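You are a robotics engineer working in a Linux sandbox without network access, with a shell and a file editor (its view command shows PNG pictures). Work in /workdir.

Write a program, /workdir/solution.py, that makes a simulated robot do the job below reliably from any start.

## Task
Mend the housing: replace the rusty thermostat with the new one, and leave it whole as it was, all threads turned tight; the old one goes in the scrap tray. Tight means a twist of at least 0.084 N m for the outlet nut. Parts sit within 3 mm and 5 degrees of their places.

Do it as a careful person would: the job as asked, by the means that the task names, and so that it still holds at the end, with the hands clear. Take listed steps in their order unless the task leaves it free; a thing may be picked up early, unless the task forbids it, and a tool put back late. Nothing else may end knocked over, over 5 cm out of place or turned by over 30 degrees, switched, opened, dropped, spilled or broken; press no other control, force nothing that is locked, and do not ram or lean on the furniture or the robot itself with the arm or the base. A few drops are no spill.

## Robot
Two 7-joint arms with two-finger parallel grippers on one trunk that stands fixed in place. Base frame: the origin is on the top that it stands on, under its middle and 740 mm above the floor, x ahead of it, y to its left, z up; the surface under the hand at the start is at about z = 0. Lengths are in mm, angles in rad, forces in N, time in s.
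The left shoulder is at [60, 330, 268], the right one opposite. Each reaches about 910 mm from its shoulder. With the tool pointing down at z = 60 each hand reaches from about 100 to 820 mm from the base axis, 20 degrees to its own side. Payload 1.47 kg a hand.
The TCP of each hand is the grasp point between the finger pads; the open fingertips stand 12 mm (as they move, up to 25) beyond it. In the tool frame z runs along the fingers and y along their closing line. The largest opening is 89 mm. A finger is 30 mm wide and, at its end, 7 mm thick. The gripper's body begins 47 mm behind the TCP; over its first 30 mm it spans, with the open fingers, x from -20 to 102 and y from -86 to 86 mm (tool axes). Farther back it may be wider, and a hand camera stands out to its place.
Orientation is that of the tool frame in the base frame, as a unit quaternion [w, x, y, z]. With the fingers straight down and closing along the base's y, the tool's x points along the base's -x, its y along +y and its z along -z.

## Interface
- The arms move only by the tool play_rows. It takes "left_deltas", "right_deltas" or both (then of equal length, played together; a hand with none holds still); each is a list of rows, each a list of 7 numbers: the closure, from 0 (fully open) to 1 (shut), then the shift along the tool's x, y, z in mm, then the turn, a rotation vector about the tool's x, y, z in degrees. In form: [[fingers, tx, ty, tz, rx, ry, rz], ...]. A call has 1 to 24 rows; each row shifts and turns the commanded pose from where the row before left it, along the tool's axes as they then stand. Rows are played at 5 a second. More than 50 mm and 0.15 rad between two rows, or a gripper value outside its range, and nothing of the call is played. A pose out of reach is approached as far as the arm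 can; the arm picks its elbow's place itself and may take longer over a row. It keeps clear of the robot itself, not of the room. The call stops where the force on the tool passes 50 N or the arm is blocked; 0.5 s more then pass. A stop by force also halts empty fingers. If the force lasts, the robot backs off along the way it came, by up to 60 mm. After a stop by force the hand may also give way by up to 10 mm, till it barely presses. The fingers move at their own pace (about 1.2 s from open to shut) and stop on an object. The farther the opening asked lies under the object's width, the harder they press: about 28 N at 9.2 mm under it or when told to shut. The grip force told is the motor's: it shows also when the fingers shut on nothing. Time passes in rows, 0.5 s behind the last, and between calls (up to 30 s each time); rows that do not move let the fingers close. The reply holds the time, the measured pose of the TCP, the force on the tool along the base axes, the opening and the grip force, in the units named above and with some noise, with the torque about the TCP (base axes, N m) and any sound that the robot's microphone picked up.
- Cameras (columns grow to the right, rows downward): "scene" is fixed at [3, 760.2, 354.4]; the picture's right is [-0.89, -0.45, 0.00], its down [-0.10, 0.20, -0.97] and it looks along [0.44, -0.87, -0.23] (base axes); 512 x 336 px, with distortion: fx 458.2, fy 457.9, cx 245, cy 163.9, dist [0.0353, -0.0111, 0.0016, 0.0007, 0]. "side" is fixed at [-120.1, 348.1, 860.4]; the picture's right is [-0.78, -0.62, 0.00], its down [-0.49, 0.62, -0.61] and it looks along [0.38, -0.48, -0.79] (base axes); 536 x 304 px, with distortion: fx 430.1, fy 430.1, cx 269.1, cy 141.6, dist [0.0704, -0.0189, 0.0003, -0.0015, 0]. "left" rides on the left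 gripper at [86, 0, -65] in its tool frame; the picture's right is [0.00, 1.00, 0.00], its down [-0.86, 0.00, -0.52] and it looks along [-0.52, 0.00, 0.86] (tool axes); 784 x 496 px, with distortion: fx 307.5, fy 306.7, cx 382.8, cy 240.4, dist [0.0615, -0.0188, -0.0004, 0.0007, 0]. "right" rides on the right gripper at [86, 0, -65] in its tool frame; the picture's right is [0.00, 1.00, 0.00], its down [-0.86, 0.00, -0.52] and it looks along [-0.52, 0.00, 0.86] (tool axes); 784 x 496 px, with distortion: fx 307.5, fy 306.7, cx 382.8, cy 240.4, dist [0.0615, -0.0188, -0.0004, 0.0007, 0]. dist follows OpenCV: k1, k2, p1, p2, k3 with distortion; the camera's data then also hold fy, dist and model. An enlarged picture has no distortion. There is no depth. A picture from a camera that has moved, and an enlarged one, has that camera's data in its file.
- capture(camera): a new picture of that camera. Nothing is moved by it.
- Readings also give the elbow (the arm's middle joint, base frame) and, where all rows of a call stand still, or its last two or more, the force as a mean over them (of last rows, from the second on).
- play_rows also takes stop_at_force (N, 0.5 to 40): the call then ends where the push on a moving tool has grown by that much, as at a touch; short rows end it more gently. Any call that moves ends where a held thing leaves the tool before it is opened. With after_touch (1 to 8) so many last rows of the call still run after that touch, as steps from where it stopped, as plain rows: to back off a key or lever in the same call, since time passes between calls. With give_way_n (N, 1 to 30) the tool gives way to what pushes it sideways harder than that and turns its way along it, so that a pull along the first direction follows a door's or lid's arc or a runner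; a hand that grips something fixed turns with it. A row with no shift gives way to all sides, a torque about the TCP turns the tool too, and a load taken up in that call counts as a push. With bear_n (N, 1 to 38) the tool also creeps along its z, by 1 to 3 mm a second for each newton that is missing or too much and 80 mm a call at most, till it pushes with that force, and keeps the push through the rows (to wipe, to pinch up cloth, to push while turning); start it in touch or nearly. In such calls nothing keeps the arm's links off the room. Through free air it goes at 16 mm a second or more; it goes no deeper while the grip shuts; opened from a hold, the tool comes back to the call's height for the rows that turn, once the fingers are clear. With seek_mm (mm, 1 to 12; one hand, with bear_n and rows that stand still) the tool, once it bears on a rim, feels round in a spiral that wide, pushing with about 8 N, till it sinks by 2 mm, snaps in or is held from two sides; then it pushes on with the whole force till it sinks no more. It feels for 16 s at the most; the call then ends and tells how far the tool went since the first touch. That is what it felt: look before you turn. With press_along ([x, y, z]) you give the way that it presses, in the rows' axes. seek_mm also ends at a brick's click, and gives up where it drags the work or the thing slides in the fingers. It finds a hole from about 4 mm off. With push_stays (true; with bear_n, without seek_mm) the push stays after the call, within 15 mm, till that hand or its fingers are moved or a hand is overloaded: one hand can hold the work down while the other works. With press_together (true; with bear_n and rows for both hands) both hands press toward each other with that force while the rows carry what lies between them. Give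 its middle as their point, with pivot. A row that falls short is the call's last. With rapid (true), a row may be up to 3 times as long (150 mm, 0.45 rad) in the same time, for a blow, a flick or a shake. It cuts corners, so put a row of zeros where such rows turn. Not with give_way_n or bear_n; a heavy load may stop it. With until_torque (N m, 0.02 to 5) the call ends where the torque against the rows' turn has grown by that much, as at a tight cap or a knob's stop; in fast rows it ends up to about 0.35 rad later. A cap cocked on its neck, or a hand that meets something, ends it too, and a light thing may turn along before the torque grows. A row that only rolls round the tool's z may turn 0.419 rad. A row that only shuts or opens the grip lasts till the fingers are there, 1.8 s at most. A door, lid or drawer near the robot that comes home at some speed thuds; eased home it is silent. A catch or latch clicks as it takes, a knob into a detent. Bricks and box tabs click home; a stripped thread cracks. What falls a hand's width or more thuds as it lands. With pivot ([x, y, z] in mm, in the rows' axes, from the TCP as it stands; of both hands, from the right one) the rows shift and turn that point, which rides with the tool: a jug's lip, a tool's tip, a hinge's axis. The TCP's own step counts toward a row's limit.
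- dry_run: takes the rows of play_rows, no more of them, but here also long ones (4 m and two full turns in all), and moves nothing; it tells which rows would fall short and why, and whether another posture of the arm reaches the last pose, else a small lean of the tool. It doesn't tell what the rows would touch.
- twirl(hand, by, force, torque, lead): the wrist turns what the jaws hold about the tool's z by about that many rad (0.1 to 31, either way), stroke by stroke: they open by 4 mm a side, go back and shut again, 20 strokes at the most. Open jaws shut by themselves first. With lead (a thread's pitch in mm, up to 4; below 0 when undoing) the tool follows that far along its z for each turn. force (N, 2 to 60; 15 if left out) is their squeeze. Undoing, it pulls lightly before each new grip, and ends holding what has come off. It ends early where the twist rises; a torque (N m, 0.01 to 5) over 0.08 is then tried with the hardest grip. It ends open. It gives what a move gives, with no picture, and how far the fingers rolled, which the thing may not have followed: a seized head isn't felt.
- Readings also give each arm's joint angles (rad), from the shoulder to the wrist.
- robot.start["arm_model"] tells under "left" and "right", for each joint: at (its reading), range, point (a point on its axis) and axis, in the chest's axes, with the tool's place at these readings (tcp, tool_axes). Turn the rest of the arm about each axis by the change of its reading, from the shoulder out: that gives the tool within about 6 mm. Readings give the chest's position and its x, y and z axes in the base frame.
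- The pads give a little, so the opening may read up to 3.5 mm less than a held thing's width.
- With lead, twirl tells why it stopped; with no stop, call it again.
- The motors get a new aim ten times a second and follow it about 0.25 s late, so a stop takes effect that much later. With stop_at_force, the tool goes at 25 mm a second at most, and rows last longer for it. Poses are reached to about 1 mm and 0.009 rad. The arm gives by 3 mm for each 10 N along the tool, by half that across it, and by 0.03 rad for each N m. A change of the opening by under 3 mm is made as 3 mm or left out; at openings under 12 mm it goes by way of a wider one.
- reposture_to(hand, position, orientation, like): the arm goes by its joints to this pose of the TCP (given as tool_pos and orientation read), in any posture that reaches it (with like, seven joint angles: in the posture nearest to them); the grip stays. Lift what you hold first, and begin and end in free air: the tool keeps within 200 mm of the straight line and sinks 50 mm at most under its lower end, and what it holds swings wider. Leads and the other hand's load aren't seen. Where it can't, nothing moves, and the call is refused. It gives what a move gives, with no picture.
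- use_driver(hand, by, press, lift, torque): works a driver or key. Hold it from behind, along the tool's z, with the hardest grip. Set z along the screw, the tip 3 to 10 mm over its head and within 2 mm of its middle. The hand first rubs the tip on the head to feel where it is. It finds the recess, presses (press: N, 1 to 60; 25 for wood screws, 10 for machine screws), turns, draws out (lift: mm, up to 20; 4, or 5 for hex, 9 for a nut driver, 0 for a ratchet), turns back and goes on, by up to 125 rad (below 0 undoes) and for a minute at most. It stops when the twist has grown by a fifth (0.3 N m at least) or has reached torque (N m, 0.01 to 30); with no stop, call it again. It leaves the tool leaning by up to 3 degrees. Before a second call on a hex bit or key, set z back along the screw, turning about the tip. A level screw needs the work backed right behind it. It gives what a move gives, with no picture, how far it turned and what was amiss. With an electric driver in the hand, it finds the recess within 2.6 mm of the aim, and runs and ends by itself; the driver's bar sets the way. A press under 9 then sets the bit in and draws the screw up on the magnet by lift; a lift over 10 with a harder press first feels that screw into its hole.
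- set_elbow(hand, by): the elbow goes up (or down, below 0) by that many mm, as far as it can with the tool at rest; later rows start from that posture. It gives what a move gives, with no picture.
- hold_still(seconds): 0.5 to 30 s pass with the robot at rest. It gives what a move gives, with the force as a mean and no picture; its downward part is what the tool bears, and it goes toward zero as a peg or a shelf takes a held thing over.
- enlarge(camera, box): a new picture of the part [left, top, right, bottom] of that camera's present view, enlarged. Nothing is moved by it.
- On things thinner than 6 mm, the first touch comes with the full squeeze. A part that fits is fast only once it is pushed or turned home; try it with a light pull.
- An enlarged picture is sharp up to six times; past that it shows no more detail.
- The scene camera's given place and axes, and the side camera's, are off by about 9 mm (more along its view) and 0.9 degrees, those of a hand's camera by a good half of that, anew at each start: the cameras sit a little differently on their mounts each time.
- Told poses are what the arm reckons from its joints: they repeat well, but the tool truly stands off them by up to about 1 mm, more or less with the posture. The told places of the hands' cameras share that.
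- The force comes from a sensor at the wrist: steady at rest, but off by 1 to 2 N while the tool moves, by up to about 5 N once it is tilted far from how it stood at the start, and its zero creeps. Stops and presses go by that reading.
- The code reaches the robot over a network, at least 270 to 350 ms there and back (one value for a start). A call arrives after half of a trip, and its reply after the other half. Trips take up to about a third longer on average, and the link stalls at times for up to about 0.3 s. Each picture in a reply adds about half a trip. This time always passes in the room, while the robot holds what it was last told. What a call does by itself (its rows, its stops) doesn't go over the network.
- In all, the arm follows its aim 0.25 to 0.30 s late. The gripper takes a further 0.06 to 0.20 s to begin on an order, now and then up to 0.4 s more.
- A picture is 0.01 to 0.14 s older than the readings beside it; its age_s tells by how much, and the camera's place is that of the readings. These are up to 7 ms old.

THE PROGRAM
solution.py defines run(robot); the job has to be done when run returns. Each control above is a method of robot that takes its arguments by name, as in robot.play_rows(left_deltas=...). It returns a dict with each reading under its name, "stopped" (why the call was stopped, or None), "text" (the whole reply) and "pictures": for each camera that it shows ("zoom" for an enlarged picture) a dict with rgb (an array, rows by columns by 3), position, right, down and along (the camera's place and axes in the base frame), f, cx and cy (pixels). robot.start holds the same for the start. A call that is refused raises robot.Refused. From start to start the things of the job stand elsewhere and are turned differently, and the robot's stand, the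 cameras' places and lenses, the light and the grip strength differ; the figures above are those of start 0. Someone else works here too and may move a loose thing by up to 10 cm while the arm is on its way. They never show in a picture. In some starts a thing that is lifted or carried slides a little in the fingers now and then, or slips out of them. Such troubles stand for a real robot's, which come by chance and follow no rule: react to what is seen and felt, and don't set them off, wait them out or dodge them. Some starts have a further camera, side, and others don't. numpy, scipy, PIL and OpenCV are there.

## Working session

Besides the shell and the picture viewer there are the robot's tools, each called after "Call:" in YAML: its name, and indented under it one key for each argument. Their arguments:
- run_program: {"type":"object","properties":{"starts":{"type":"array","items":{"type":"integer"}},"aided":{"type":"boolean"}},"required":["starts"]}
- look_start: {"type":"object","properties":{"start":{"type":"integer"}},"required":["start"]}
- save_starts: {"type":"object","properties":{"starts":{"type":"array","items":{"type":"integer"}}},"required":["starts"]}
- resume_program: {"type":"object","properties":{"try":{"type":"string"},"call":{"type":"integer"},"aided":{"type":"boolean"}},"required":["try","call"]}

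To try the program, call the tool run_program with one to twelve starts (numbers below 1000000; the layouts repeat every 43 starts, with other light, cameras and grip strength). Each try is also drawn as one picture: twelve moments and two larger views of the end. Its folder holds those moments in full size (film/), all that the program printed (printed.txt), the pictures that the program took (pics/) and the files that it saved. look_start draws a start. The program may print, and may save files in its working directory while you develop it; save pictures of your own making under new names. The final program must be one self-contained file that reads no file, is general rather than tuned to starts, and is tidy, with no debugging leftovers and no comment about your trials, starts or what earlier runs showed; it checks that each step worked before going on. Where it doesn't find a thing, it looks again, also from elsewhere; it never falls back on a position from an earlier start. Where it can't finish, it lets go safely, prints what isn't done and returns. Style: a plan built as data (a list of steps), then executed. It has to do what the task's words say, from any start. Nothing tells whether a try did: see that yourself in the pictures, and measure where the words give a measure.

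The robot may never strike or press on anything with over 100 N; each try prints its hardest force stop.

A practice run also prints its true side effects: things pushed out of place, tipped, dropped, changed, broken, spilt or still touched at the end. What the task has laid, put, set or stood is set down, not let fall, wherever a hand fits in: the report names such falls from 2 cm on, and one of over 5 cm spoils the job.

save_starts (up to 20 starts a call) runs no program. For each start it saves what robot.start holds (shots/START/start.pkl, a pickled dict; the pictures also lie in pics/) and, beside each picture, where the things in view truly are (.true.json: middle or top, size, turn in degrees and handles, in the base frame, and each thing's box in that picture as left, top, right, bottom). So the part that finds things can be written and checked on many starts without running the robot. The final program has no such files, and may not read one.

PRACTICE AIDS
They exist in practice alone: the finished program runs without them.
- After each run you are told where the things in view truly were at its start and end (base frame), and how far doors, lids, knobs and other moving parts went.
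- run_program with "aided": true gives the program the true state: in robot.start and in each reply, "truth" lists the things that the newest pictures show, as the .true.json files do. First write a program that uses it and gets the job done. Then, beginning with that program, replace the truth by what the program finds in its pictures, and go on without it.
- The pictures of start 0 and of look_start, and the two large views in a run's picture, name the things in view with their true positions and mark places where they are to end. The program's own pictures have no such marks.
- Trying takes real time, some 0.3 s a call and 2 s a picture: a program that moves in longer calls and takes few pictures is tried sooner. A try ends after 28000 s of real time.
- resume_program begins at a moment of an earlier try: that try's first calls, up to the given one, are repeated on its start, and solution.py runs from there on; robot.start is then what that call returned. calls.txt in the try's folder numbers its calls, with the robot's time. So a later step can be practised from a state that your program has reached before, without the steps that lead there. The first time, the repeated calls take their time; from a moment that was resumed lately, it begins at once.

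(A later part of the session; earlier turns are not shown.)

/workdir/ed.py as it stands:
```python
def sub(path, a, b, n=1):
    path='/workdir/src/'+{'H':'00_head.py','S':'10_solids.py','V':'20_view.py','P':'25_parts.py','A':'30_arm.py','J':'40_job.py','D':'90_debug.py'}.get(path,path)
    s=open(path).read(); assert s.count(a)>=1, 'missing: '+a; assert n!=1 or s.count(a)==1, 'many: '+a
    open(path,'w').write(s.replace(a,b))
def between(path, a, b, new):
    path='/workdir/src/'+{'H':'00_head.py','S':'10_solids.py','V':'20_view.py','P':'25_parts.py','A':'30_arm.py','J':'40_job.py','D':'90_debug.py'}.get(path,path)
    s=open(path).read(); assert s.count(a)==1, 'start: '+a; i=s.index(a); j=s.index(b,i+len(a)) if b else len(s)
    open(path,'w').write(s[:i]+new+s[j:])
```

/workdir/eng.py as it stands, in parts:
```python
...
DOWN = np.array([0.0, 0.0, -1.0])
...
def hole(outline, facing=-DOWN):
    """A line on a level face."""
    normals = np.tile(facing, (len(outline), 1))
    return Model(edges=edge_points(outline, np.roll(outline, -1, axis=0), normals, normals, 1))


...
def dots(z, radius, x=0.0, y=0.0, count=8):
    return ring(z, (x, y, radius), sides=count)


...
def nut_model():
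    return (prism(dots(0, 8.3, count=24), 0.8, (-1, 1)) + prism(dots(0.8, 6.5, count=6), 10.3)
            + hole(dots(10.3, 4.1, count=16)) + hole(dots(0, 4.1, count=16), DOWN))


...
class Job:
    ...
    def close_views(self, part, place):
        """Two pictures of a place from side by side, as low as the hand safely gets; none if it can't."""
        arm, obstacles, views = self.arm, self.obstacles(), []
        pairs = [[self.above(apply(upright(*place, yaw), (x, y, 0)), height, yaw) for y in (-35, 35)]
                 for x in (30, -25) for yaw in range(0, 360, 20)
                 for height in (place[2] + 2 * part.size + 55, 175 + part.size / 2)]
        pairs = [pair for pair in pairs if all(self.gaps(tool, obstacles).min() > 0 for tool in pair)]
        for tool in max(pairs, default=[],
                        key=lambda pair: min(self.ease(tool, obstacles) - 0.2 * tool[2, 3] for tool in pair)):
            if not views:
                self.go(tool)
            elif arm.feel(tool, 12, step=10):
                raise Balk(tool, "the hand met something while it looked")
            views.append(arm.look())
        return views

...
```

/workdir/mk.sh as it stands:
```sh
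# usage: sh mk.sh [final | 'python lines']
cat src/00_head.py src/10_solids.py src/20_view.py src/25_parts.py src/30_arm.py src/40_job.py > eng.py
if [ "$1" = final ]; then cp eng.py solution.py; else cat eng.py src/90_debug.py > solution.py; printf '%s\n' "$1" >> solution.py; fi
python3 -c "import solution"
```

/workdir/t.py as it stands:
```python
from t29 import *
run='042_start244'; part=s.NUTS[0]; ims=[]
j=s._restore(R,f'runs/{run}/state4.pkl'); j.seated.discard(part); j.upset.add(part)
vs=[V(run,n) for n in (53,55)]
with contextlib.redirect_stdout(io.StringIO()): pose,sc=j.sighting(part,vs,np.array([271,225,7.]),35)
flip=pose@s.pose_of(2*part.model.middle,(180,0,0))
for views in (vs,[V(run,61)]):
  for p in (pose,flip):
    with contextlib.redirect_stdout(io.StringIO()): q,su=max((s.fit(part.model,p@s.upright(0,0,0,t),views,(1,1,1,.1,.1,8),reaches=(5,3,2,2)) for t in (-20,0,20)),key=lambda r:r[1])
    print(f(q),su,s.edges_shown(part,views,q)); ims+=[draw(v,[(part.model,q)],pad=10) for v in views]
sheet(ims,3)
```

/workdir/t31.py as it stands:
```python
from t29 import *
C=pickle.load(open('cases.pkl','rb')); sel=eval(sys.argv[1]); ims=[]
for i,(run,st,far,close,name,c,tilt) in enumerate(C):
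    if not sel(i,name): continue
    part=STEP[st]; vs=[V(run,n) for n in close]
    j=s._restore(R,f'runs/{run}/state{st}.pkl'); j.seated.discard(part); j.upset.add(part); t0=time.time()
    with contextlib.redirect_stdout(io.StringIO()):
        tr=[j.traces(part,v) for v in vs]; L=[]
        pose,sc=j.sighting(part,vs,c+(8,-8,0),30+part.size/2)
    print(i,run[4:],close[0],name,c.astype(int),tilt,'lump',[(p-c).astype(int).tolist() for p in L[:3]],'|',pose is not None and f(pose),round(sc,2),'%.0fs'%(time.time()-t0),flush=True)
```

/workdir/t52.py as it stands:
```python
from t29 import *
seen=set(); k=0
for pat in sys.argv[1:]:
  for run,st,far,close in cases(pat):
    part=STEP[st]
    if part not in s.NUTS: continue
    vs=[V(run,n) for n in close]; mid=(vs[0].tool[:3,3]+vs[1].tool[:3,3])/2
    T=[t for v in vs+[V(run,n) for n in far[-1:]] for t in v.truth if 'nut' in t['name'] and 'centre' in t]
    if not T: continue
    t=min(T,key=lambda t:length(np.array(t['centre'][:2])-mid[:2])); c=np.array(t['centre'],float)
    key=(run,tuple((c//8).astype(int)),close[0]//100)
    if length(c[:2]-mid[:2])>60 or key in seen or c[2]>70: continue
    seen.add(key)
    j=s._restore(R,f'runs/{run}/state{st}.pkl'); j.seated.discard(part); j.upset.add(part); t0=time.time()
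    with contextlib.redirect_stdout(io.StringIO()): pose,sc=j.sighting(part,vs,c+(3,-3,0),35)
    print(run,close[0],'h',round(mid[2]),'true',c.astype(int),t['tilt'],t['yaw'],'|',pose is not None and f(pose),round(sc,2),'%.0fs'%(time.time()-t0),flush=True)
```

View /tmp/o.png

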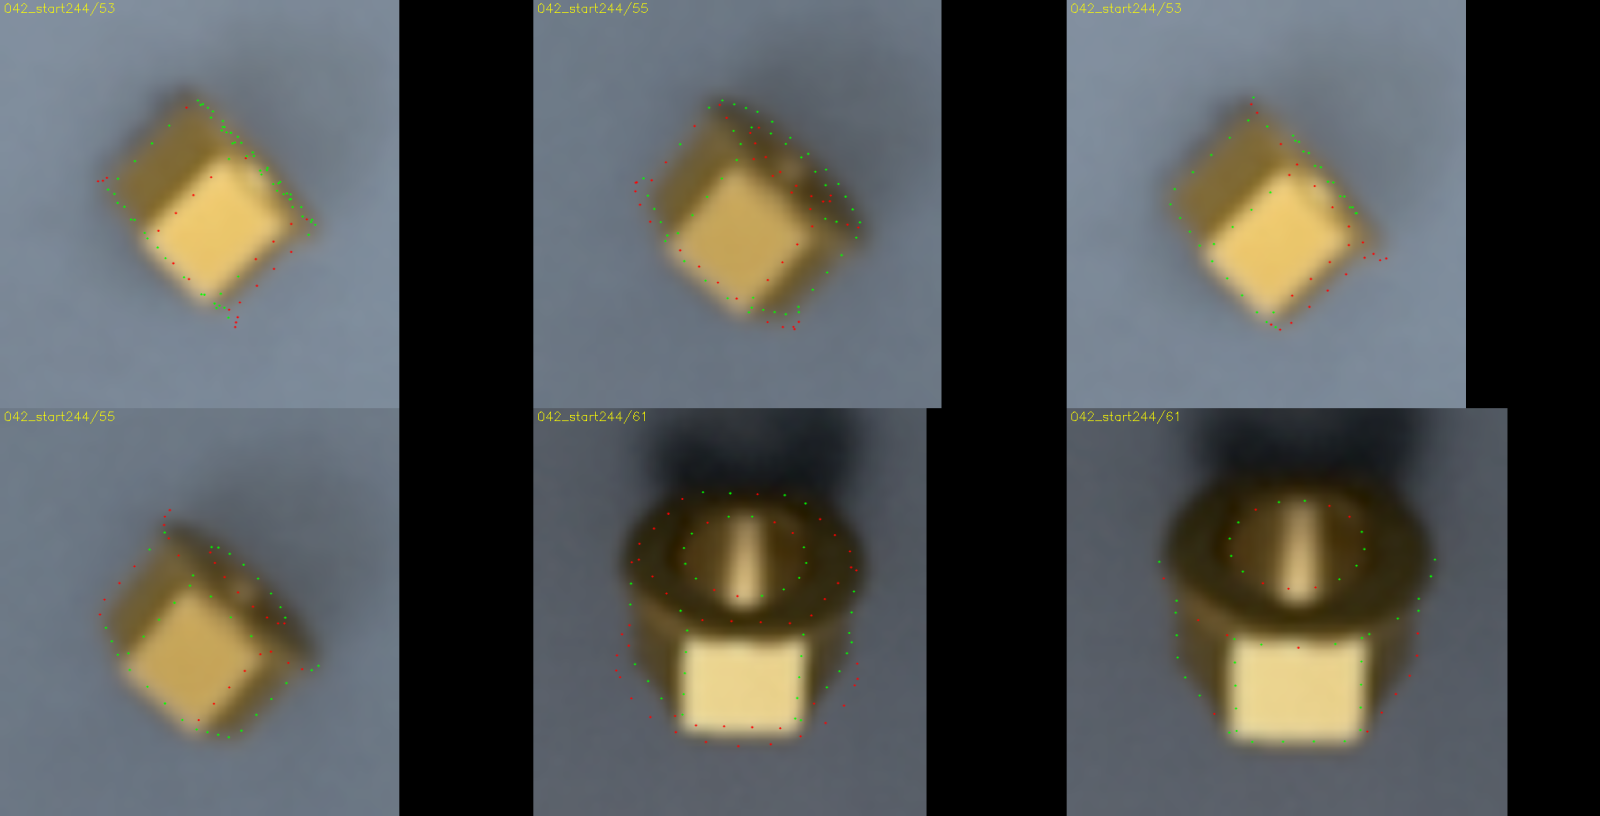

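```bash
cd /workdir; cat > e.py <<'EOF'
from ed import *
sub('S','''            + hole(dots(10.3, 4.1, count=16)) + hole(dots(0, 4.1, count=16), DOWN))''','''            + hole(dots(10.3, 4.1, count=16)) + hole(dots(0, 4.1, count=16), DOWN)
            + hole(dots(0, 8.3, count=24), DOWN))''')
sub('J','0.2 * tool[2, 3] for tool in pair','0.4 * tool[2, 3] for tool in pair')
EOF
python3 e.py && sh mk.sh '' ; python3 t.py; sed -i 's/close\[0\]\/\/100/close[0]\/\/400/' t52.py; (python3 t52.py '042_*' > /tmp/a.txt 2>&1 &  python3 t52.py '041_*' > /tmp/b.txt 2>&1; wait); cat /tmp/a.txt /tmp/b.txt
```

```text
[268.5 229.5 8.2 y-62.9 t90.0] 0.7658379020948963 178
[273.3 220.1 7.8 y115.0 t90.0] 0.6812877181442545 170
[268.8 228.6 7.5 y-63.8 t90.0] 0.5195546946304089 89
[273.2 219.6 7.2 y118.0 t90.0] 0.7631193516531076 81
042_start215 271 h 180 true [335 -65   5] 0 -12.0 | [334.9 -65.8 1.5 y100.4 t0.0] 0.82 10s
042_start226 264 h 179 true [313 157   5] 0 167.0 | [312.9 156.8 1.2 y38.3 t0.0] 0.69 11s
042_start232 250 h 84 true [585 -36   5] 0 123.0 | [585.3 -34.4 -0.2 y-174.1 t0.0] 0.84 11s
042_start241 83 h 87 true [ 566 -105    5] 0 114.0 | [565.4 -104.8 0.3 y113.4 t0.0] 0.86 10s
042_start241 358 h 180 true [539  10   7] 90 156.0 | [536.7 5.8 7.5 y-113.0 t90.0] 0.81 9s
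042_start241 382 h 83 true [325 114   7] 90 -140.0 | [321.7 116.9 6.0 y-49.2 t90.0] 0.74 12s
042_start241 408 h 81 true [306 -16   5] 0 20.0 | [306.0 -15.9 -0.1 y138.7 t0.0] 0.8 8s
042_start244 53 h 180 true [271 225   7] 90 -154.0 | [268.5 229.5 7.8 y-62.6 t90.0] 0.76 13s
042_start244 79 h 79 true [361 121   5] 180 144.0 | [360.4 121.1 10.1 y-69.3 t180.0] 0.8 11s
042_start244 155 h 180 true [296 186   5] 180 54.0 | [296.0 185.5 9.8 y-91.5 t180.0] 0.96 12s
042_start244 381 h 79 true [318 234   5] 180 -142.0 | [317.7 233.5 9.9 y-48.4 t180.0] 0.8 8s
042_start244 404 h 180 true [241 200   5] 180 -110.0 | [241.0 200.2 9.4 y-83.3 t180.0] 0.99 12s
042_start244 480 h 79 true [360 121   5] 180 171.0 | [359.6 120.4 10.0 y134.5 t180.0] 0.9 12s
042_start244 505 h 85 true [295 184   5] 180 144.0 | [294.0 183.6 9.6 y-26.0 t180.0] 0.81 13s
042_start244 608 h 80 true [297 187   5] 180 -90.0 | [296.4 187.2 9.8 y-23.2 t180.0] 0.83 8s
042_start246 387 h 180 true [370  88   7] 90 -29.0 | [367.8 83.3 7.2 y61.2 t90.0] 0.8 13s
042_start246 412 h 81 true [584 -35   7] 90 -120.0 | [579.8 -32.5 6.4 y150.8 t90.0] 0.74 10s
042_start246 440 h 81 true [324 115   5] 0 -80.0 | [324.4 114.8 0.1 y-138.7 t0.0] 0.87 13s
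041_start130 49 h 80 true [536 -80   5] 0 -44.0 | [536.0 -79.9 -0.1 y73.0 t0.0] 0.85 11s
041_start142 85 h 180 true [265   4  16] 0 96.0 | [265.6 3.7 10.9 y-86.3 t0.0] 0.93 12s
041_start142 178 h 82 true [370  31   5] 0 13.0 | [370.7 30.9 0.4 y-163.5 t0.0] 0.91 12s
041_start156 45 h 180 true [354   4   5] 0 -145.0 | [354.7 3.6 0.9 y30.7 t0.0] 0.83 11s
041_start156 82 h 86 true [315  96   5] 0 -164.0 | [315.9 95.6 0.1 y-103.7 t0.0] 0.86 11s
041_start156 327 h 180 true [349  42   7] 90 144.0 | [347.3 36.6 7.3 y59.1 t90.0] 0.77 9s
041_start156 352 h 83 true [324 -54   7] 90 -44.0 | [323.1 -60.0 6.5 y-104.7 t90.0] 0.76 10s
041_start156 376 h 85 true [300  20   7] 90 -64.0 | [297.4 15.3 7.2 y-120.2 t90.0] 0.71 12s
041_start156 403 h 81 true [590 -23   5] 0 122.0 | [590.1 -24.5 0.3 y-178.3 t0.0] 0.88 9s
041_start158 57 h 82 true [295 185   5] 0 103.0 | [295.7 184.2 -0.1 y-16.9 t0.0] 0.88 12s
041_start176 96 h 84 true [ 436 -196    5] 0 -135.0 | [434.8 -194.6 0.5 y-134.7 t0.0] 0.93 12s
041_start176 414 h 180 true [678  10   5] 0 -79.0 | [676.2 11.1 1.1 y-136.9 t0.0] 0.9 14s
041_start178 83 h 180 true [304  14   5] 180 138.0 | [303.7 13.4 10.4 y-151.9 t180.0] 1.0 8s
041_start178 107 h 80 true [365  61   5] 180 61.0 | [364.7 60.7 9.2 y86.1 t180.0] 0.9 11s
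041_start178 152 h 81 true [367  41   5] 180 2.0 | [366.7 40.4 9.0 y114.5 t180.0] 0.88 10s
041_start178 178 h 84 true [ 390 -198    5] 180 156.0 | [390.1 -198.3 9.7 y74.2 t180.0] 0.82 11s
041_start178 227 h 80 true [ 381 -289    5] 180 153.0 | [380.7 -289.3 9.4 y94.6 t180.0] 0.82 11s
041_start186 56 h 180 true [265 196   5] 0 121.0 | [264.8 194.6 0.2 y179.5 t0.0] 0.95 14s
041_start186 284 h 180 true [242 128   5] 0 -28.0 | [241.8 127.4 0.4 y-78.7 t0.0] 0.87 8s
041_start186 321 h 180 true [240 201   5] 0 -142.0 | [239.8 199.8 0.2 y103.1 t0.0] 0.9 7s
```

```bash
cd /workdir; sed -i "s/042_start244/041_start156/; s/state4/state12/; s/(53,55)/(376,378)/; s/271,225,7\./300,20,7./; s/for views in (vs,\[V(run,61)\]):/for views in (vs,):/; s/sheet(ims,3)/sheet(ims,4)/" t.py; ls runs/041_start156/ | grep -E "v37|v38"; python3 t.py
```

```text
v373.pkl
v376.pkl
v378.pkl
v383.pkl
[297.1 15.2 7.5 y-121.1 t90.0] 0.689622876074715 147
[303.1 24.0 7.0 y55.2 t90.0] 0.6177215459541304 181
```

View /tmp/o.png

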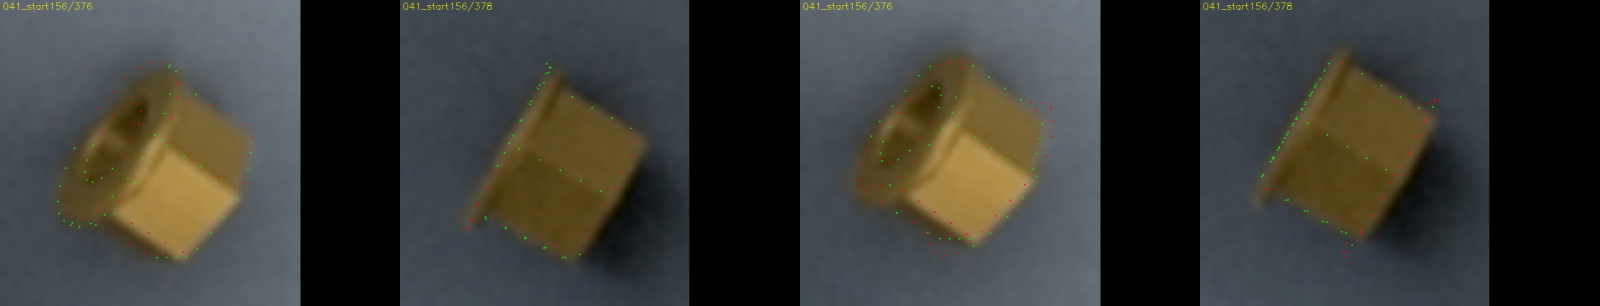

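```bash
cd /workdir; (python3 t31.py 'lambda i,n: i%2==0 and "nut" not in n' > /tmp/a.txt 2>&1 &  python3 t31.py 'lambda i,n: i%2==1 and "nut" not in n' > /tmp/b.txt 2>&1; wait); cat /tmp/a.txt /tmp/b.txt | sort -n | sed 's/lump \[\] //'
```

```text
3 start131 19 new thermostat [338 -23  21] 0 | [338.0 -22.9 -0.1 y38.7 t0.5] 0.92 14s
4 start131 129 outlet [ 681 -100   26] 141 | [657.6 -80.7 51.3 y99.0 t141.0] 0.83 19s
5 start134 253 outlet [313  69  41] 69 | [275.9 57.7 39.5 y-21.7 t68.7] 0.83 18s
6 start137 210 gasket [202 -39   9] 9 | [203.8 -50.7 6.2 y-173.8 t10.0] 0.95 13s
7 start140 163 rusty thermostat [269 -49  22] 64 | [261.6 -65.4 11.9 y-108.1 t62.9] 0.59 16s
9 start146 20 new thermostat [330 -67  21] 0 | [329.1 -66.7 0.0 y-162.3 t0.5] 0.9 18s
10 start146 163 rusty thermostat [652   9  23] 63 | [640.5 25.5 13.9 y12.3 t63.7] 0.78 19s
11 start146 279 outlet [ 434 -177   26] 141 | [408.4 -159.2 51.2 y-173.9 t141.4] 0.86 19s
12 start146 304 outlet [526 -86  38] 53 | [562.7 -78.8 28.9 y115.7 t53.0] 0.7 16s
20 start158 141 outlet [ 297 -178   26] 141 | [287.8 -150.0 51.4 y149.4 t141.3] 0.84 19s
21 start158 164 outlet [ 136 -157   26] 141 | [106.0 -159.0 51.7 y-135.0 t141.2] 0.88 19s
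22 start158 190 outlet [272 -76  38] 57 | [290.6 -111.1 30.3 y61.4 t57.1] 0.83 20s
23 start158 324 outlet [375  85  26] 141 | [398.3 103.8 51.3 y81.1 t141.5] 0.89 16s
24 start158 348 outlet [231 -78  38] 53 | [240.3 -116.3 28.4 y29.5 t52.9] 0.78 17s
26 start161 247 outlet [531 113  41] 39 | [548.8 143.8 23.0 y150.2 t38.9] 0.77 17s
27 start161 282 outlet [ 652 -128   37] 0 | [638.3 -119.5 0.0 y-122.5 t0.3] 0.85 16s
28 start55 115 outlet [ 533 -200   26] 141 | [513.9 -177.4 51.0 y172.8 t141.3] 0.88 20s
29 start55 197 outlet [351 -87  26] 141 | [373.7 -67.8 51.1 y81.8 t141.4] 0.88 19s
30 start55 258 outlet [ 504 -147   26] 141 | [533.7 -147.0 51.3 y40.7 t141.5] 0.84 17s
31 start55 282 outlet [369 -87  26] 141 | [397.5 -97.1 51.0 y21.2 t141.5] 0.9 19s
32 start55 115 outlet [ 533 -200   26] 141 | [513.8 -177.5 51.0 y172.7 t141.1] 0.84 18s
33 start55 141 outlet [ 563 -206   26] 141 | [569.2 -177.4 50.8 y-144.3 t141.4] 0.91 17s
34 start55 161 outlet [ 445 -106   26] 141 | [427.2 -81.9 51.4 y168.4 t141.1] 0.8 13s
35 start55 186 outlet [ 513 -168   38] 55 | [547.1 -186.5 29.7 y35.3 t54.8] 0.73 17s
36 start20 23 new thermostat [ 461 -125   22] 64 | [442.3 -124.7 12.8 y1.0 t62.4] 0.7 13s
37 start31 19 new thermostat [263  97  22] 64 | [245.1 90.9 12.8 y-47.6 t63.5] 0.74 13s
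41 start73 183 new thermostat [364 246  23] 63 | [348.9 235.6 14.0 y-34.8 t63.9] 0.78 8s
```

```bash
cd /workdir; rm -rf src_043; cp -r src src_043; sh mk.sh "$(cat x4.py; echo '_NDROP = 3')"
```

```text
(no output)
```

Call:
run_program:
  starts: [217,220,223,232,235,244,261,265,274,277,280,286]
  aided: true

```text
start 217: the program ran to its end; ended at 813 s after 321 calls; force stops 1, the hardest at 50 N; side effects: none; picture: runs/043_start217/film.png
truly, at the start (base frame, mm): new thermostat middle [338.0, -23.0, 21.0], turned 39.0 degrees; outlet gasket middle [500.0, 18.0, 64.0], turned 0.0 degrees; water outlet middle [500.0, 46.0, 102.0], turned 0.0 degrees; outlet nut middle [451.0, 30.0, 90.0], turned 0.0 degrees; outlet nut middle [549.0, 30.0, 90.0], turned 0.0 degrees; scrap tray top [820.0, 60.0, 4.0], turned 0.0 degrees; thermostat housing middle [500.0, 26.0, 49.0], turned 0.0 degrees; thermostat leaflet middle [564.0, 279.0, 133.0], turned 1.0 degrees; spares board middle [210.0, 40.0, 17.0], turned 0.0 degrees
truly, at the end (base frame, mm): new thermostat middle [501.0, 29.0, 56.0], turned 0.0 degrees; outlet gasket middle [501.0, 18.0, 64.0], turned 0.0 degrees; water outlet middle [487.0, -154.0, 37.0], turned -69.0 degrees; outlet nut middle [365.0, 96.0, 5.0], turned -136.0 degrees; outlet nut middle [366.0, -115.0, 5.0], turned 165.0 degrees; rusty thermostat middle [788.0, 26.0, 25.0], turned 26.0 degrees; scrap tray top [820.0, 60.0, 4.0], turned 0.0 degrees; thermostat housing middle [501.0, 26.0, 49.0], turned 0.0 degrees; spares board middle [210.0, 40.0, 17.0], turned 0.0 degrees; thermostat leaflet middle [565.0, 282.0, 133.0], turned 0.0 degrees; scrap tray middle [820.0, 60.0, 15.0], turned 0.0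 degrees
setback (take the hand away): the right hand met something on its way down
setback (take the hand away): the right hand met something on its way down
setback (take the hand away): the outlet has slipped out of the fingers
NOT DONE: put the outlet back; screw on the first nut; screw on the second nut; check that the first nut is still tight
END 812.8 321 pics 63 cpu 88.563392653

start 220: the program ran to its end; ended at 1065 s after 429 calls; force stops 0; side effects: none; picture: runs/043_start220/film.png
truly, at the start (base frame, mm): new thermostat middle [197.0, 202.0, 21.0], turned -133.0 degrees; outlet gasket middle [218.0, 50.0, 64.0], turned -90.0 degrees; water outlet middle [246.0, 50.0, 102.0], turned -90.0 degrees; outlet nut middle [230.0, 99.0, 90.0], turned -90.0 degrees; outlet nut middle [230.0, 1.0, 90.0], turned -90.0 degrees; scrap tray top [260.0, -270.0, 4.0], turned -90.0 degrees; thermostat leaflet middle [516.0, -18.0, 133.0], turned -83.0 degrees; thermostat housing middle [226.0, 50.0, 49.0], turned -90.0 degrees; spares board middle [240.0, 340.0, 17.0], turned -90.0 degrees; scrap tray middle [260.0, -270.0, 15.0], turned -90.0 degrees
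truly, at the end (base frame, mm): new thermostat middle [227.0, 50.0, 56.0], turned -95.0 degrees; outlet gasket middle [215.0, 51.0, 64.0], turned -96.0 degrees; water outlet middle [242.0, 50.0, 101.0], turned -96.0 degrees; outlet nut middle [232.0, 99.0, 90.0], turned 1.0 degrees; outlet nut middle [222.0, 2.0, 90.0], turned -48.0 degrees; rusty thermostat middle [244.0, -254.0, 25.0], turned -73.0 degrees; scrap tray top [260.0, -270.0, 4.0], turned -90.0 degrees; thermostat housing middle [223.0, 51.0, 49.0], turned -96.0 degrees; spares board middle [240.0, 340.0, 17.0], turned -90.0 degrees; thermostat leaflet middle [516.0, -18.0, 133.0], turned -83.0 degrees; scrap tray middle [260.0, -270.0, 15.0], turned -90.0 degrees
setback (put the gasket back): the gasket has slipped out of the fingers
setback (screw on the second nut): the second nut is not where it was
END 1065.1 429 pics 91 cpu 89.780374718

start 223: the program ran to its end; ended at 1392 s after 535 calls; force stops 0; side effects: none; picture: runs/043_start223/film.png
truly, at the start (base frame, mm): new thermostat middle [250.0, 198.0, 21.0], turned 170.0 degrees; outlet gasket middle [218.0, 50.0, 64.0], turned -90.0 degrees; water outlet middle [246.0, 50.0, 102.0], turned -90.0 degrees; outlet nut middle [230.0, 99.0, 90.0], turned -90.0 degrees; outlet nut middle [230.0, 1.0, 90.0], turned -90.0 degrees; scrap tray top [260.0, -270.0, 4.0], turned -90.0 degrees; thermostat leaflet middle [499.0, 1.0, 133.0], turned -89.0 degrees; spares board middle [240.0, 340.0, 17.0], turned -90.0 degrees; thermostat housing middle [226.0, 50.0, 49.0], turned -90.0 degrees; scrap tray middle [260.0, -270.0, 15.0], turned -90.0 degrees
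truly, at the end (base frame, mm): new thermostat middle [233.0, 52.0, 56.0], turned -90.0 degrees; outlet gasket middle [220.0, 53.0, 64.0], turned -91.0 degrees; water outlet middle [248.0, 52.0, 101.0], turned -90.0 degrees; outlet nut middle [233.0, 101.0, 90.0], turned -108.0 degrees; outlet nut middle [232.0, 3.0, 90.0], turned 118.0 degrees; rusty thermostat middle [245.0, -256.0, 25.0], turned -72.0 degrees; scrap tray top [260.0, -270.0, 4.0], turned -90.0 degrees; thermostat housing middle [228.0, 52.0, 49.0], turned -90.0 degrees; thermostat leaflet middle [499.0, 1.0, 133.0], turned -89.0 degrees; spares board middle [240.0, 340.0, 17.0], turned -90.0 degrees; scrap tray middle [260.0, -270.0, 15.0], turned -90.0 degrees
setback (take off the outlet): the left arm was stopped: test drop
setback (take off the outlet): the outlet has slipped out of the fingers
setback (seat the new thermostat): the new thermostat has slipped out of the fingers
setback (put the outlet back): the outlet has slipped out of the fingers
END 1391.3 535 pics 115 cpu 205.069715475

start 232: the program ran to its end; ended at 1651 s after 638 calls; force stops 0; side effects: none; picture: runs/043_start232/film.png
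truly, at the start (base frame, mm): new thermostat middle [330.0, -67.0, 21.0], turned -162.0 degrees; outlet gasket middle [450.0, 18.0, 64.0], turned 0.0 degrees; water outlet middle [450.0, 46.0, 102.0], turned 0.0 degrees; outlet nut middle [401.0, 30.0, 90.0], turned 0.0 degrees; outlet nut middle [499.0, 30.0, 90.0], turned 0.0 degrees; scrap tray top [770.0, 60.0, 4.0], turned 0.0 degrees; thermostat leaflet middle [547.0, 298.0, 133.0], turned -9.0 degrees; thermostat housing middle [450.0, 26.0, 49.0], turned 0.0 degrees; spares board middle [160.0, 40.0, 17.0], turned 0.0 degrees
truly, at the end (base frame, mm): new thermostat middle [449.0, 30.0, 56.0], turned 180.0 degrees; outlet gasket middle [450.0, 17.0, 64.0], turned 0.0 degrees; water outlet middle [450.0, 46.0, 102.0], turned -1.0 degrees; outlet nut middle [400.0, 30.0, 90.0], turned 36.0 degrees; outlet nut middle [301.0, 45.0, 5.0], turned -100.0 degrees; rusty thermostat middle [742.0, 33.0, 25.0], turned 28.0 degrees; scrap tray top [770.0, 60.0, 4.0], turned 0.0 degrees; spares board middle [160.0, 40.0, 17.0], turned 0.0 degrees; thermostat housing middle [449.0, 26.0, 49.0], turned 0.0 degrees; thermostat leaflet middle [547.0, 298.0, 133.0], turned -9.0 degrees
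setback (screw on the second nut): the second nut has slipped out of the fingers
setback (screw on the second nut): the second nut has slipped out of the fingers
setback (screw on the second nut): the second nut won't stand
STOPPED HERE 638
END 1650.4 638 pics 141 cpu 284.347982237

start 235: the program ran to its end; ended at 1403 s after 566 calls; force stops 0; side effects: none; picture: runs/043_start235/film.png
truly, at the start (base frame, mm): new thermostat middle [461.0, -125.0, 22.0], turned 21.0 degrees; outlet gasket middle [550.0, 18.0, 64.0], turned 0.0 degrees; water outlet middle [550.0, 46.0, 102.0], turned 0.0 degrees; outlet nut middle [501.0, 30.0, 90.0], turned 0.0 degrees; outlet nut middle [599.0, 30.0, 90.0], turned 0.0 degrees; scrap tray top [870.0, 60.0, 4.0], turned 0.0 degrees; spares board middle [365.0, -90.0, 17.0], turned -1.0 degrees; thermostat housing middle [550.0, 26.0, 49.0], turned 0.0 degrees; thermostat leaflet middle [660.0, 304.0, 133.0], turned 10.0 degrees
truly, at the end (base frame, mm): new thermostat middle [551.0, 30.0, 56.0], turned 0.0 degrees; outlet gasket middle [551.0, 19.0, 64.0], turned 0.0 degrees; water outlet middle [550.0, 46.0, 101.0], turned 0.0 degrees; outlet nut middle [502.0, 30.0, 90.0], turned 34.0 degrees; outlet nut middle [600.0, 31.0, 90.0], turned 40.0 degrees; rusty thermostat middle [839.0, 27.0, 25.0], turned -152.0 degrees; scrap tray top [870.0, 60.0, 4.0], turned 0.0 degrees; thermostat housing middle [551.0, 26.0, 49.0], turned 0.0 degrees; spares board middle [365.0, -90.0, 17.0], turned -1.0 degrees; thermostat leaflet middle [663.0, 307.0, 133.0], turned 9.0 degrees; scrap tray middle [870.0, 60.0, 15.0], turned 0.0 degrees
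SLIDE new thermostat [-0.35 -0.11 -7.59] [-0.03 -0.37  0.01]
SLIDE outlet [ 0.1  -2.42 -0.48] [-3.37 -0.01  0.15]
setback (screw on the second nut): the second nut has slipped out of the fingers
setback (screw on the second nut): the second nut has slipped out of the fingers
END 1402.8 566 pics 131 cpu 186.044000623

start 244: the program ran to its end; ended at 916 s after 379 calls; force stops 0; side effects: none; picture: runs/043_start244/film.png
truly, at the start (base frame, mm): new thermostat middle [391.0, 212.0, 21.0], turned 77.0 degrees; outlet gasket middle [218.0, 50.0, 64.0], turned -90.0 degrees; water outlet middle [246.0, 50.0, 102.0], turned -90.0 degrees; outlet nut middle [230.0, 99.0, 90.0], turned -90.0 degrees; outlet nut middle [230.0, 1.0, 90.0], turned -90.0 degrees; scrap tray top [260.0, -270.0, 4.0], turned -90.0 degrees; thermostat leaflet middle [539.0, 2.0, 133.0], turned -91.0 degrees; spares board middle [240.0, 340.0, 17.0], turned -90.0 degrees; thermostat housing middle [226.0, 50.0, 49.0], turned -90.0 degrees; scrap tray middle [260.0, -270.0, 15.0], turned -90.0 degrees
truly, at the end (base frame, mm): new thermostat middle [230.0, 50.0, 56.0], turned 89.0 degrees; outlet gasket middle [219.0, 51.0, 64.0], turned -91.0 degrees; water outlet middle [246.0, 50.0, 101.0], turned -90.0 degrees; outlet nut middle [231.0, 99.0, 90.0], turned -116.0 degrees; outlet nut middle [230.0, 1.0, 90.0], turned -113.0 degrees; rusty thermostat middle [244.0, -255.0, 25.0], turned -73.0 degrees; scrap tray top [260.0, -270.0, 4.0], turned -90.0 degrees; thermostat housing middle [227.0, 50.0, 49.0], turned -90.0 degrees; spares board middle [240.0, 340.0, 17.0], turned -90.0 degrees; thermostat leaflet middle [539.0, 2.0, 133.0], turned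 -91.0 degrees; scrap tray middle [260.0, -270.0, 15.0], turned -90.0 degrees
setback (seat the new thermostat): the new thermostat has slipped out of the fingers
setback (put the gasket back): the gasket is not where it was
setback (put the outlet back): the left arm was stopped: test drop
setback (put the outlet back): the outlet has slipped out of the fingers
END 916.4 379 pics 81 cpu 68.8473157

start 261: the program ran to its end; ended at 1035 s after 421 calls; force stops 0; side effects: none; picture: runs/043_start261/film.png
truly, at the start (base frame, mm): new thermostat middle [419.0, -10.0, 21.0], turned 159.0 degrees; outlet gasket middle [550.0, 18.0, 64.0], turned 0.0 degrees; water outlet middle [550.0, 46.0, 102.0], turned 0.0 degrees; outlet nut middle [501.0, 30.0, 90.0], turned 0.0 degrees; outlet nut middle [599.0, 30.0, 90.0], turned 0.0 degrees; scrap tray top [870.0, 60.0, 4.0], turned 0.0 degrees; thermostat leaflet middle [489.0, 309.0, 133.0], turned -10.0 degrees; spares board middle [260.0, 40.0, 17.0], turned 0.0 degrees; thermostat housing middle [550.0, 26.0, 49.0], turned 0.0 degrees
truly, at the end (base frame, mm): new thermostat middle [549.0, 31.0, 56.0], turned 180.0 degrees; outlet gasket middle [549.0, 18.0, 64.0], turned 0.0 degrees; water outlet middle [549.0, 47.0, 101.0], turned -1.0 degrees; outlet nut middle [500.0, 30.0, 90.0], turned 157.0 degrees; outlet nut middle [598.0, 30.0, 90.0], turned 38.0 degrees; rusty thermostat middle [838.0, 36.0, 25.0], turned 25.0 degrees; scrap tray top [870.0, 60.0, 4.0], turned 0.0 degrees; thermostat housing middle [549.0, 26.0, 49.0], turned 0.0 degrees; thermostat leaflet middle [489.0, 309.0, 133.0], turned -10.0 degrees; spares board middle [260.0, 40.0, 17.0], turned 0.0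 degrees
setback (seat the new thermostat): the new thermostat has slipped out of the fingers
setback (screw on the first nut): the first nut has slipped out of the fingers
END 1034.4 421 pics 93 cpu 94.844797763

start 265: the program ran to its end; ended at 1293 s after 479 calls; force stops 0; side effects: none; picture: runs/043_start265/film.png
truly, at the start (base frame, mm): new thermostat middle [231.0, 227.0, 21.0], turned -70.0 degrees; outlet gasket middle [550.0, 18.0, 64.0], turned 0.0 degrees; water outlet middle [550.0, 46.0, 102.0], turned 0.0 degrees; outlet nut middle [501.0, 30.0, 90.0], turned 0.0 degrees; outlet nut middle [599.0, 30.0, 90.0], turned 0.0 degrees; scrap tray top [870.0, 60.0, 4.0], turned 0.0 degrees; thermostat housing middle [550.0, 26.0, 49.0], turned 0.0 degrees; spares board middle [260.0, 40.0, 17.0], turned 0.0 degrees; thermostat leaflet middle [660.0, 253.0, 133.0], turned 1.0 degrees
truly, at the end (base frame, mm): new thermostat middle [547.0, 30.0, 56.0], turned -178.0 degrees; outlet gasket middle [548.0, 18.0, 64.0], turned 1.0 degrees; water outlet middle [546.0, 46.0, 101.0], turned 1.0 degrees; outlet nut middle [498.0, 29.0, 90.0], turned -18.0 degrees; outlet nut middle [596.0, 30.0, 90.0], turned -18.0 degrees; rusty thermostat middle [838.0, 25.0, 25.0], turned 25.0 degrees; scrap tray top [870.0, 60.0, 4.0], turned 0.0 degrees; thermostat housing middle [547.0, 26.0, 49.0], turned 1.0 degrees; thermostat leaflet middle [660.0, 253.0, 133.0], turned 1.0 degrees; spares board middle [260.0, 40.0, 17.0], turned 0.0 degrees; scrap tray middle [870.0, 60.0, 15.0], turned 0.0 degrees
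SLIDE gasket [ 0.49  0.26 -2.63] [-3.69  0.43 -0.64]
setback (seat the new thermostat): the new thermostat has slipped out of the fingers
setback (put the gasket back): the gasket has slipped out of the fingers
SLIDE gasket [ 0.76 -1.86 -3.64] [ 1.02  0.81 -0.79]
END 1292.7 479 pics 105 cpu 202.620220617

start 274: the program ran to its end; ended at 1115 s after 453 calls; force stops 0; side effects: none; picture: runs/043_start274/film.png
truly, at the start (base frame, mm): new thermostat middle [523.0, -101.0, 21.0], turned 18.0 degrees; outlet gasket middle [550.0, 18.0, 64.0], turned 0.0 degrees; water outlet middle [550.0, 46.0, 102.0], turned 0.0 degrees; outlet nut middle [501.0, 30.0, 90.0], turned 0.0 degrees; scrap tray top [870.0, 60.0, 4.0], turned 0.0 degrees; thermostat leaflet middle [459.0, 297.0, 133.0], turned -17.0 degrees; spares board middle [260.0, 40.0, 17.0], turned 0.0 degrees; thermostat housing middle [550.0, 26.0, 49.0], turned 0.0 degrees
truly, at the end (base frame, mm): new thermostat middle [549.0, 29.0, 56.0], turned -2.0 degrees; outlet gasket middle [549.0, 16.0, 64.0], turned -2.0 degrees; water outlet middle [549.0, 44.0, 101.0], turned -2.0 degrees; outlet nut middle [500.0, 30.0, 90.0], turned 100.0 degrees; outlet nut middle [598.0, 27.0, 90.0], turned -23.0 degrees; rusty thermostat middle [837.0, 27.0, 25.0], turned -156.0 degrees; scrap tray top [870.0, 60.0, 4.0], turned 0.0 degrees; thermostat housing middle [549.0, 24.0, 49.0], turned -2.0 degrees; thermostat leaflet middle [459.0, 297.0, 133.0], turned -17.0 degrees; spares board middle [260.0, 40.0, 17.0], turned 0.0 degrees; scrap tray middle [870.0, 60.0, 15.0], turned 0.0 degrees
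setback (take off the second nut): the second nut has slipped out of the fingers
setback (put the rusty thermostat in the scrap tray): the rusty thermostat has slipped out of the fingers
SLIDE rusty thermostat [ 0.11  0.15 -5.82] [0.34 0.15 0.77]
END 1114.4 453 pics 105 cpu 114.509293965

start 277: the program ran to its end; ended at 1199 s after 443 calls; force stops 0; side effects: stat old was dropped, not set down; picture: runs/043_start277/film.png
truly, at the start (base frame, mm): new thermostat middle [393.0, 167.0, 21.0], turned 54.0 degrees; outlet gasket middle [500.0, 18.0, 64.0], turned 0.0 degrees; water outlet middle [500.0, 46.0, 102.0], turned 0.0 degrees; outlet nut middle [451.0, 30.0, 90.0], turned 0.0 degrees; outlet nut middle [549.0, 30.0, 90.0], turned 0.0 degrees; scrap tray top [820.0, 60.0, 4.0], turned 0.0 degrees; thermostat leaflet middle [392.0, 343.0, 133.0], turned -3.0 degrees; thermostat housing middle [500.0, 26.0, 49.0], turned 0.0 degrees; spares board middle [210.0, 40.0, 17.0], turned 0.0 degrees
truly, at the end (base frame, mm): new thermostat middle [500.0, 31.0, 56.0], turned -1.0 degrees; outlet gasket middle [499.0, 19.0, 64.0], turned -1.0 degrees; water outlet middle [500.0, 47.0, 101.0], turned -1.0 degrees; outlet nut middle [450.0, 32.0, 90.0], turned -9.0 degrees; outlet nut middle [548.0, 30.0, 90.0], turned 97.0 degrees; rusty thermostat middle [805.0, 18.0, 25.0], turned 27.0 degrees; scrap tray top [820.0, 60.0, 4.0], turned 0.0 degrees; thermostat housing middle [499.0, 27.0, 49.0], turned -1.0 degrees; spares board middle [210.0, 40.0, 17.0], turned 0.0 degrees; thermostat leaflet middle [392.0, 343.0, 133.0], turned -3.0 degrees; scrap tray middle [820.0, 60.0, 15.0], turned 0.0 degrees
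setback (take off the first nut): the first nut has slipped out of the fingers
setback (put the rusty thermostat in the scrap tray): the rusty thermostat has slipped out of the fingers
setback (put the rusty thermostat in the scrap tray): the rusty thermostat is nowhere to be seen
setback (put the outlet back): the outlet has slipped out of the fingers
END 1199.0 443 pics 109 cpu 204.080781736

start 280: the program ran to its end; ended at 1028 s after 403 calls; force stops 0; side effects: none; picture: runs/043_start280/film.png
truly, at the start (base frame, mm): new thermostat middle [248.0, 257.0, 21.0], turned -79.0 degrees; outlet gasket middle [550.0, 18.0, 64.0], turned 0.0 degrees; water outlet middle [550.0, 46.0, 102.0], turned 0.0 degrees; outlet nut middle [501.0, 30.0, 90.0], turned 0.0 degrees; outlet nut middle [599.0, 30.0, 90.0], turned 0.0 degrees; scrap tray top [870.0, 60.0, 4.0], turned 0.0 degrees; thermostat leaflet middle [521.0, 279.0, 133.0], turned -8.0 degrees; spares board middle [260.0, 40.0, 17.0], turned 0.0 degrees; thermostat housing middle [550.0, 26.0, 49.0], turned 0.0 degrees
truly, at the end (base frame, mm): new thermostat middle [551.0, 28.0, 56.0], turned 174.0 degrees; outlet gasket middle [550.0, 16.0, 64.0], turned -6.0 degrees; water outlet middle [553.0, 44.0, 101.0], turned -5.0 degrees; outlet nut middle [502.0, 32.0, 90.0], turned 92.0 degrees; outlet nut middle [599.0, 23.0, 90.0], turned 149.0 degrees; rusty thermostat middle [840.0, 28.0, 25.0], turned 24.0 degrees; scrap tray top [870.0, 60.0, 4.0], turned 0.0 degrees; thermostat housing middle [550.0, 24.0, 49.0], turned -5.0 degrees; thermostat leaflet middle [522.0, 280.0, 133.0], turned -8.0 degrees; spares board middle [260.0, 40.0, 17.0], turned 0.0 degrees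; scrap tray middle [870.0, 60.0, 15.0], turned 0.0 degrees
setback (seat the new thermostat): the fingers met something on the way to the new thermostat
SLIDE new thermostat [ 0.3   0.21 -3.85] [ 0.09 -0.62 -0.13]
setback (screw on the first nut): the right arm was stopped: test drop
setback (screw on the first nut): the first nut has slipped out of the fingers
END 1028.0 403 pics 87 cpu 71.578515772

start 286: the program ran to its end; ended at 970 s after 399 calls; force stops 0; side effects: none; picture: runs/043_start286/film.png
truly, at the start (base frame, mm): new thermostat middle [352.0, 76.0, 21.0], turned -123.0 degrees; outlet gasket middle [218.0, 50.0, 64.0], turned -90.0 degrees; water outlet middle [246.0, 50.0, 102.0], turned -90.0 degrees; outlet nut middle [230.0, 99.0, 90.0], turned -90.0 degrees; outlet nut middle [230.0, 1.0, 90.0], turned -90.0 degrees; scrap tray top [260.0, -270.0, 4.0], turned -90.0 degrees; thermostat leaflet middle [517.0, 104.0, 133.0], turned -91.0 degrees; thermostat housing middle [226.0, 50.0, 49.0], turned -90.0 degrees; scrap tray middle [260.0, -270.0, 15.0], turned -90.0 degrees; spares board middle [240.0, 340.0, 17.0], turned -90.0 degrees
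truly, at the end (base frame, mm): new thermostat middle [229.0, 51.0, 56.0], turned -90.0 degrees; outlet gasket middle [217.0, 51.0, 64.0], turned -90.0 degrees; water outlet middle [244.0, 51.0, 101.0], turned -90.0 degrees; outlet nut middle [229.0, 100.0, 90.0], turned 5.0 degrees; outlet nut middle [229.0, 2.0, 90.0], turned -167.0 degrees; rusty thermostat middle [244.0, -255.0, 25.0], turned -72.0 degrees; scrap tray top [260.0, -270.0, 4.0], turned -90.0 degrees; thermostat housing middle [225.0, 51.0, 49.0], turned -90.0 degrees; thermostat leaflet middle [517.0, 104.0, 133.0], turned -91.0 degrees; spares board middle [240.0, 340.0, 17.0], turned -90.0 degrees; scrap tray middle [260.0, -270.0, 15.0], turned -90.0 degrees
setback (take off the gasket): the gasket has slipped out of the fingers
SLIDE new thermostat [-0.57  0.06 -3.06] [0.42 0.51 0.13]
setback (put the outlet back): the outlet is not where it was
setback (screw on the second nut): the second nut has slipped out of the fingers
END 970.2 399 pics 90 cpu 78.935384203
```

```bash
cd /workdir; for s in 217 220 232 244 277 280 286; do echo "## $s"; grep -n -E "^setback|TESTDROP|^twists|Error" runs/043_start$s/log.txt | cut -c1-150; done; grep -h ^twists runs/043_*/log.txt | awk '{print $2}' | sort -n | head -5
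```

```text
## 217
346:TESTDROP new thermostat [500.5 30.6 32.5 y-179.8 t0.0]
426:TESTDROP outlet [500.8 29.9 102.5 y-0.0 t0.2]
427:setback (put the outlet back): the right arm was stopped: test drop
429:setback (put the outlet back): the outlet has slipped out of the fingers
516:setback (put the outlet back): the right arm fell short of its goal
521:setback (put the outlet back): the right hand met something on its way down
530:setback (put the outlet back): the right arm fell short of its goal
534:setback (put the outlet back): the right hand met something on its way down
539:setback (put the outlet back): the right hand met something on its way down
544:setback (put the outlet back): the right hand met something on its way down
550:setback (take the hand away): the right hand met something on its way down
555:setback (take the hand away): the right hand met something on its way down
560:setback (take the hand away): the right hand met something on its way down
565:setback (take the hand away): the right hand met something on its way down
570:setback (take the hand away): the right hand met something on its way down
575:setback (take the hand away): the right hand met something on its way down
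580:setback (take the hand away): the right hand met something on its way down
584:setback (take the hand away): the outlet has slipped out of the fingers
## 220
367:TESTDROP gasket [230.7 49.2 122.1 y-90.1 t0.1]
368:setback (put the gasket back): the gasket has slipped out of the fingers
544:TESTDROP first nut [230.8 98.2 91.5 y-90.1 t0.0]
613:twists 0.173 w 13.7
642:setback (screw on the second nut): the second nut is not where it was
799:twists 0.177 w 13.3
850:twists 0.207 w 13.7
## 232
349:TESTDROP new thermostat [450.3 30.6 36.6 y179.9 t0.1]
534:twists 0.22 w 13.1
571:TESTDROP second nut [414.2 31.3 148.3 y105.5 t0.2]
572:setback (screw on the second nut): the second nut has slipped out of the fingers
691:setback (screw on the second nut): the second nut has slipped out of the fingers
1050:setback (screw on the second nut): the second nut has slipped out of the fingers
1409:setback (screw on the second nut): the second nut won't stand
## 244
119:TESTDROP first nut [365.0 115.0 53.3 y164.0 t0.0]
120:setback (take off the first nut): the first nut has slipped out of the fingers
385:TESTDROP new thermostat [229.8 49.0 116.3 y90.8 t0.1]
386:setback (seat the new thermostat): the new thermostat has slipped out of the fingers
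404:setback (put the gasket back): the gasket is not where it was
498:TESTDROP outlet [230.0 49.4 102.8 y-89.2 t0.0]
499:setback (put the outlet back): the left arm was stopped: test drop
501:setback (put the outlet back): the outlet has slipped out of the fingers
606:twists 0.193 w 13.2
732:twists 0.207 w 13.2
784:twists 0.233 w 14.0
## 277
125:TESTDROP first nut [355.0 70.0 30.0 y-150.1 t0.0]
126:setback (take off the first nut): the first nut has slipped out of the fingers
344:TESTDROP rusty thermostat [785.8 25.7 99.0 y-153.9 t0.1]
345:setback (put the rusty thermostat in the scrap tray): the rusty thermostat has slipped out of the fingers
487:setback (put the rusty thermostat in the scrap tray): the rusty thermostat is nowhere to be seen
605:TESTDROP outlet [502.2 -122.7 122.1 y89.3 t0.2]
606:setback (put the outlet back): the outlet has slipped out of the fingers
804:twists 0.173 w 13.1
930:twists 0.183 w 13.1
980:twists 0.177 w 14.1
## 280
290:TESTDROP gasket [405.0 -75.0 5.5 y75.1 t0.0]
291:setback (take off the gasket): the gasket has slipped out of the fingers
338:TESTDROP rusty thermostat [838.9 28.2 99.0 y-155.3 t0.0]
339:setback (put the rusty thermostat in the scrap tray): the rusty thermostat has slipped out of the fingers
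374:setback (seat the new thermostat): the fingers met something on the way to the new thermostat
551:TESTDROP first nut [501.9 30.1 103.3 y0.4 t0.0]
552:setback (screw on the first nut): the right arm was stopped: test drop
554:setback (screw on the first nut): the first nut has slipped out of the fingers
623:twists 0.18 w 13.2
750:twists 0.187 w 13.2
800:twists 0.193 w 13.5
## 286
234:TESTDROP outlet [330.0 -105.0 4.0 y30.4 t0.0]
260:TESTDROP gasket [189.5 -102.5 122.0 y160.9 t0.0]
261:setback (take off the gasket): the gasket has slipped out of the fingers
413:setback (put the outlet back): the outlet is not where it was
585:twists 0.183 w 13.2
623:TESTDROP second nut [287.2 124.9 148.3 y46.1 t0.2]
624:setback (screw on the second nut): the second nut has slipped out of the fingers
786:twists 0.177 w 13.2
836:twists 0.26 w 13.7
0.147
0.15
0.15
0.17
0.173
```

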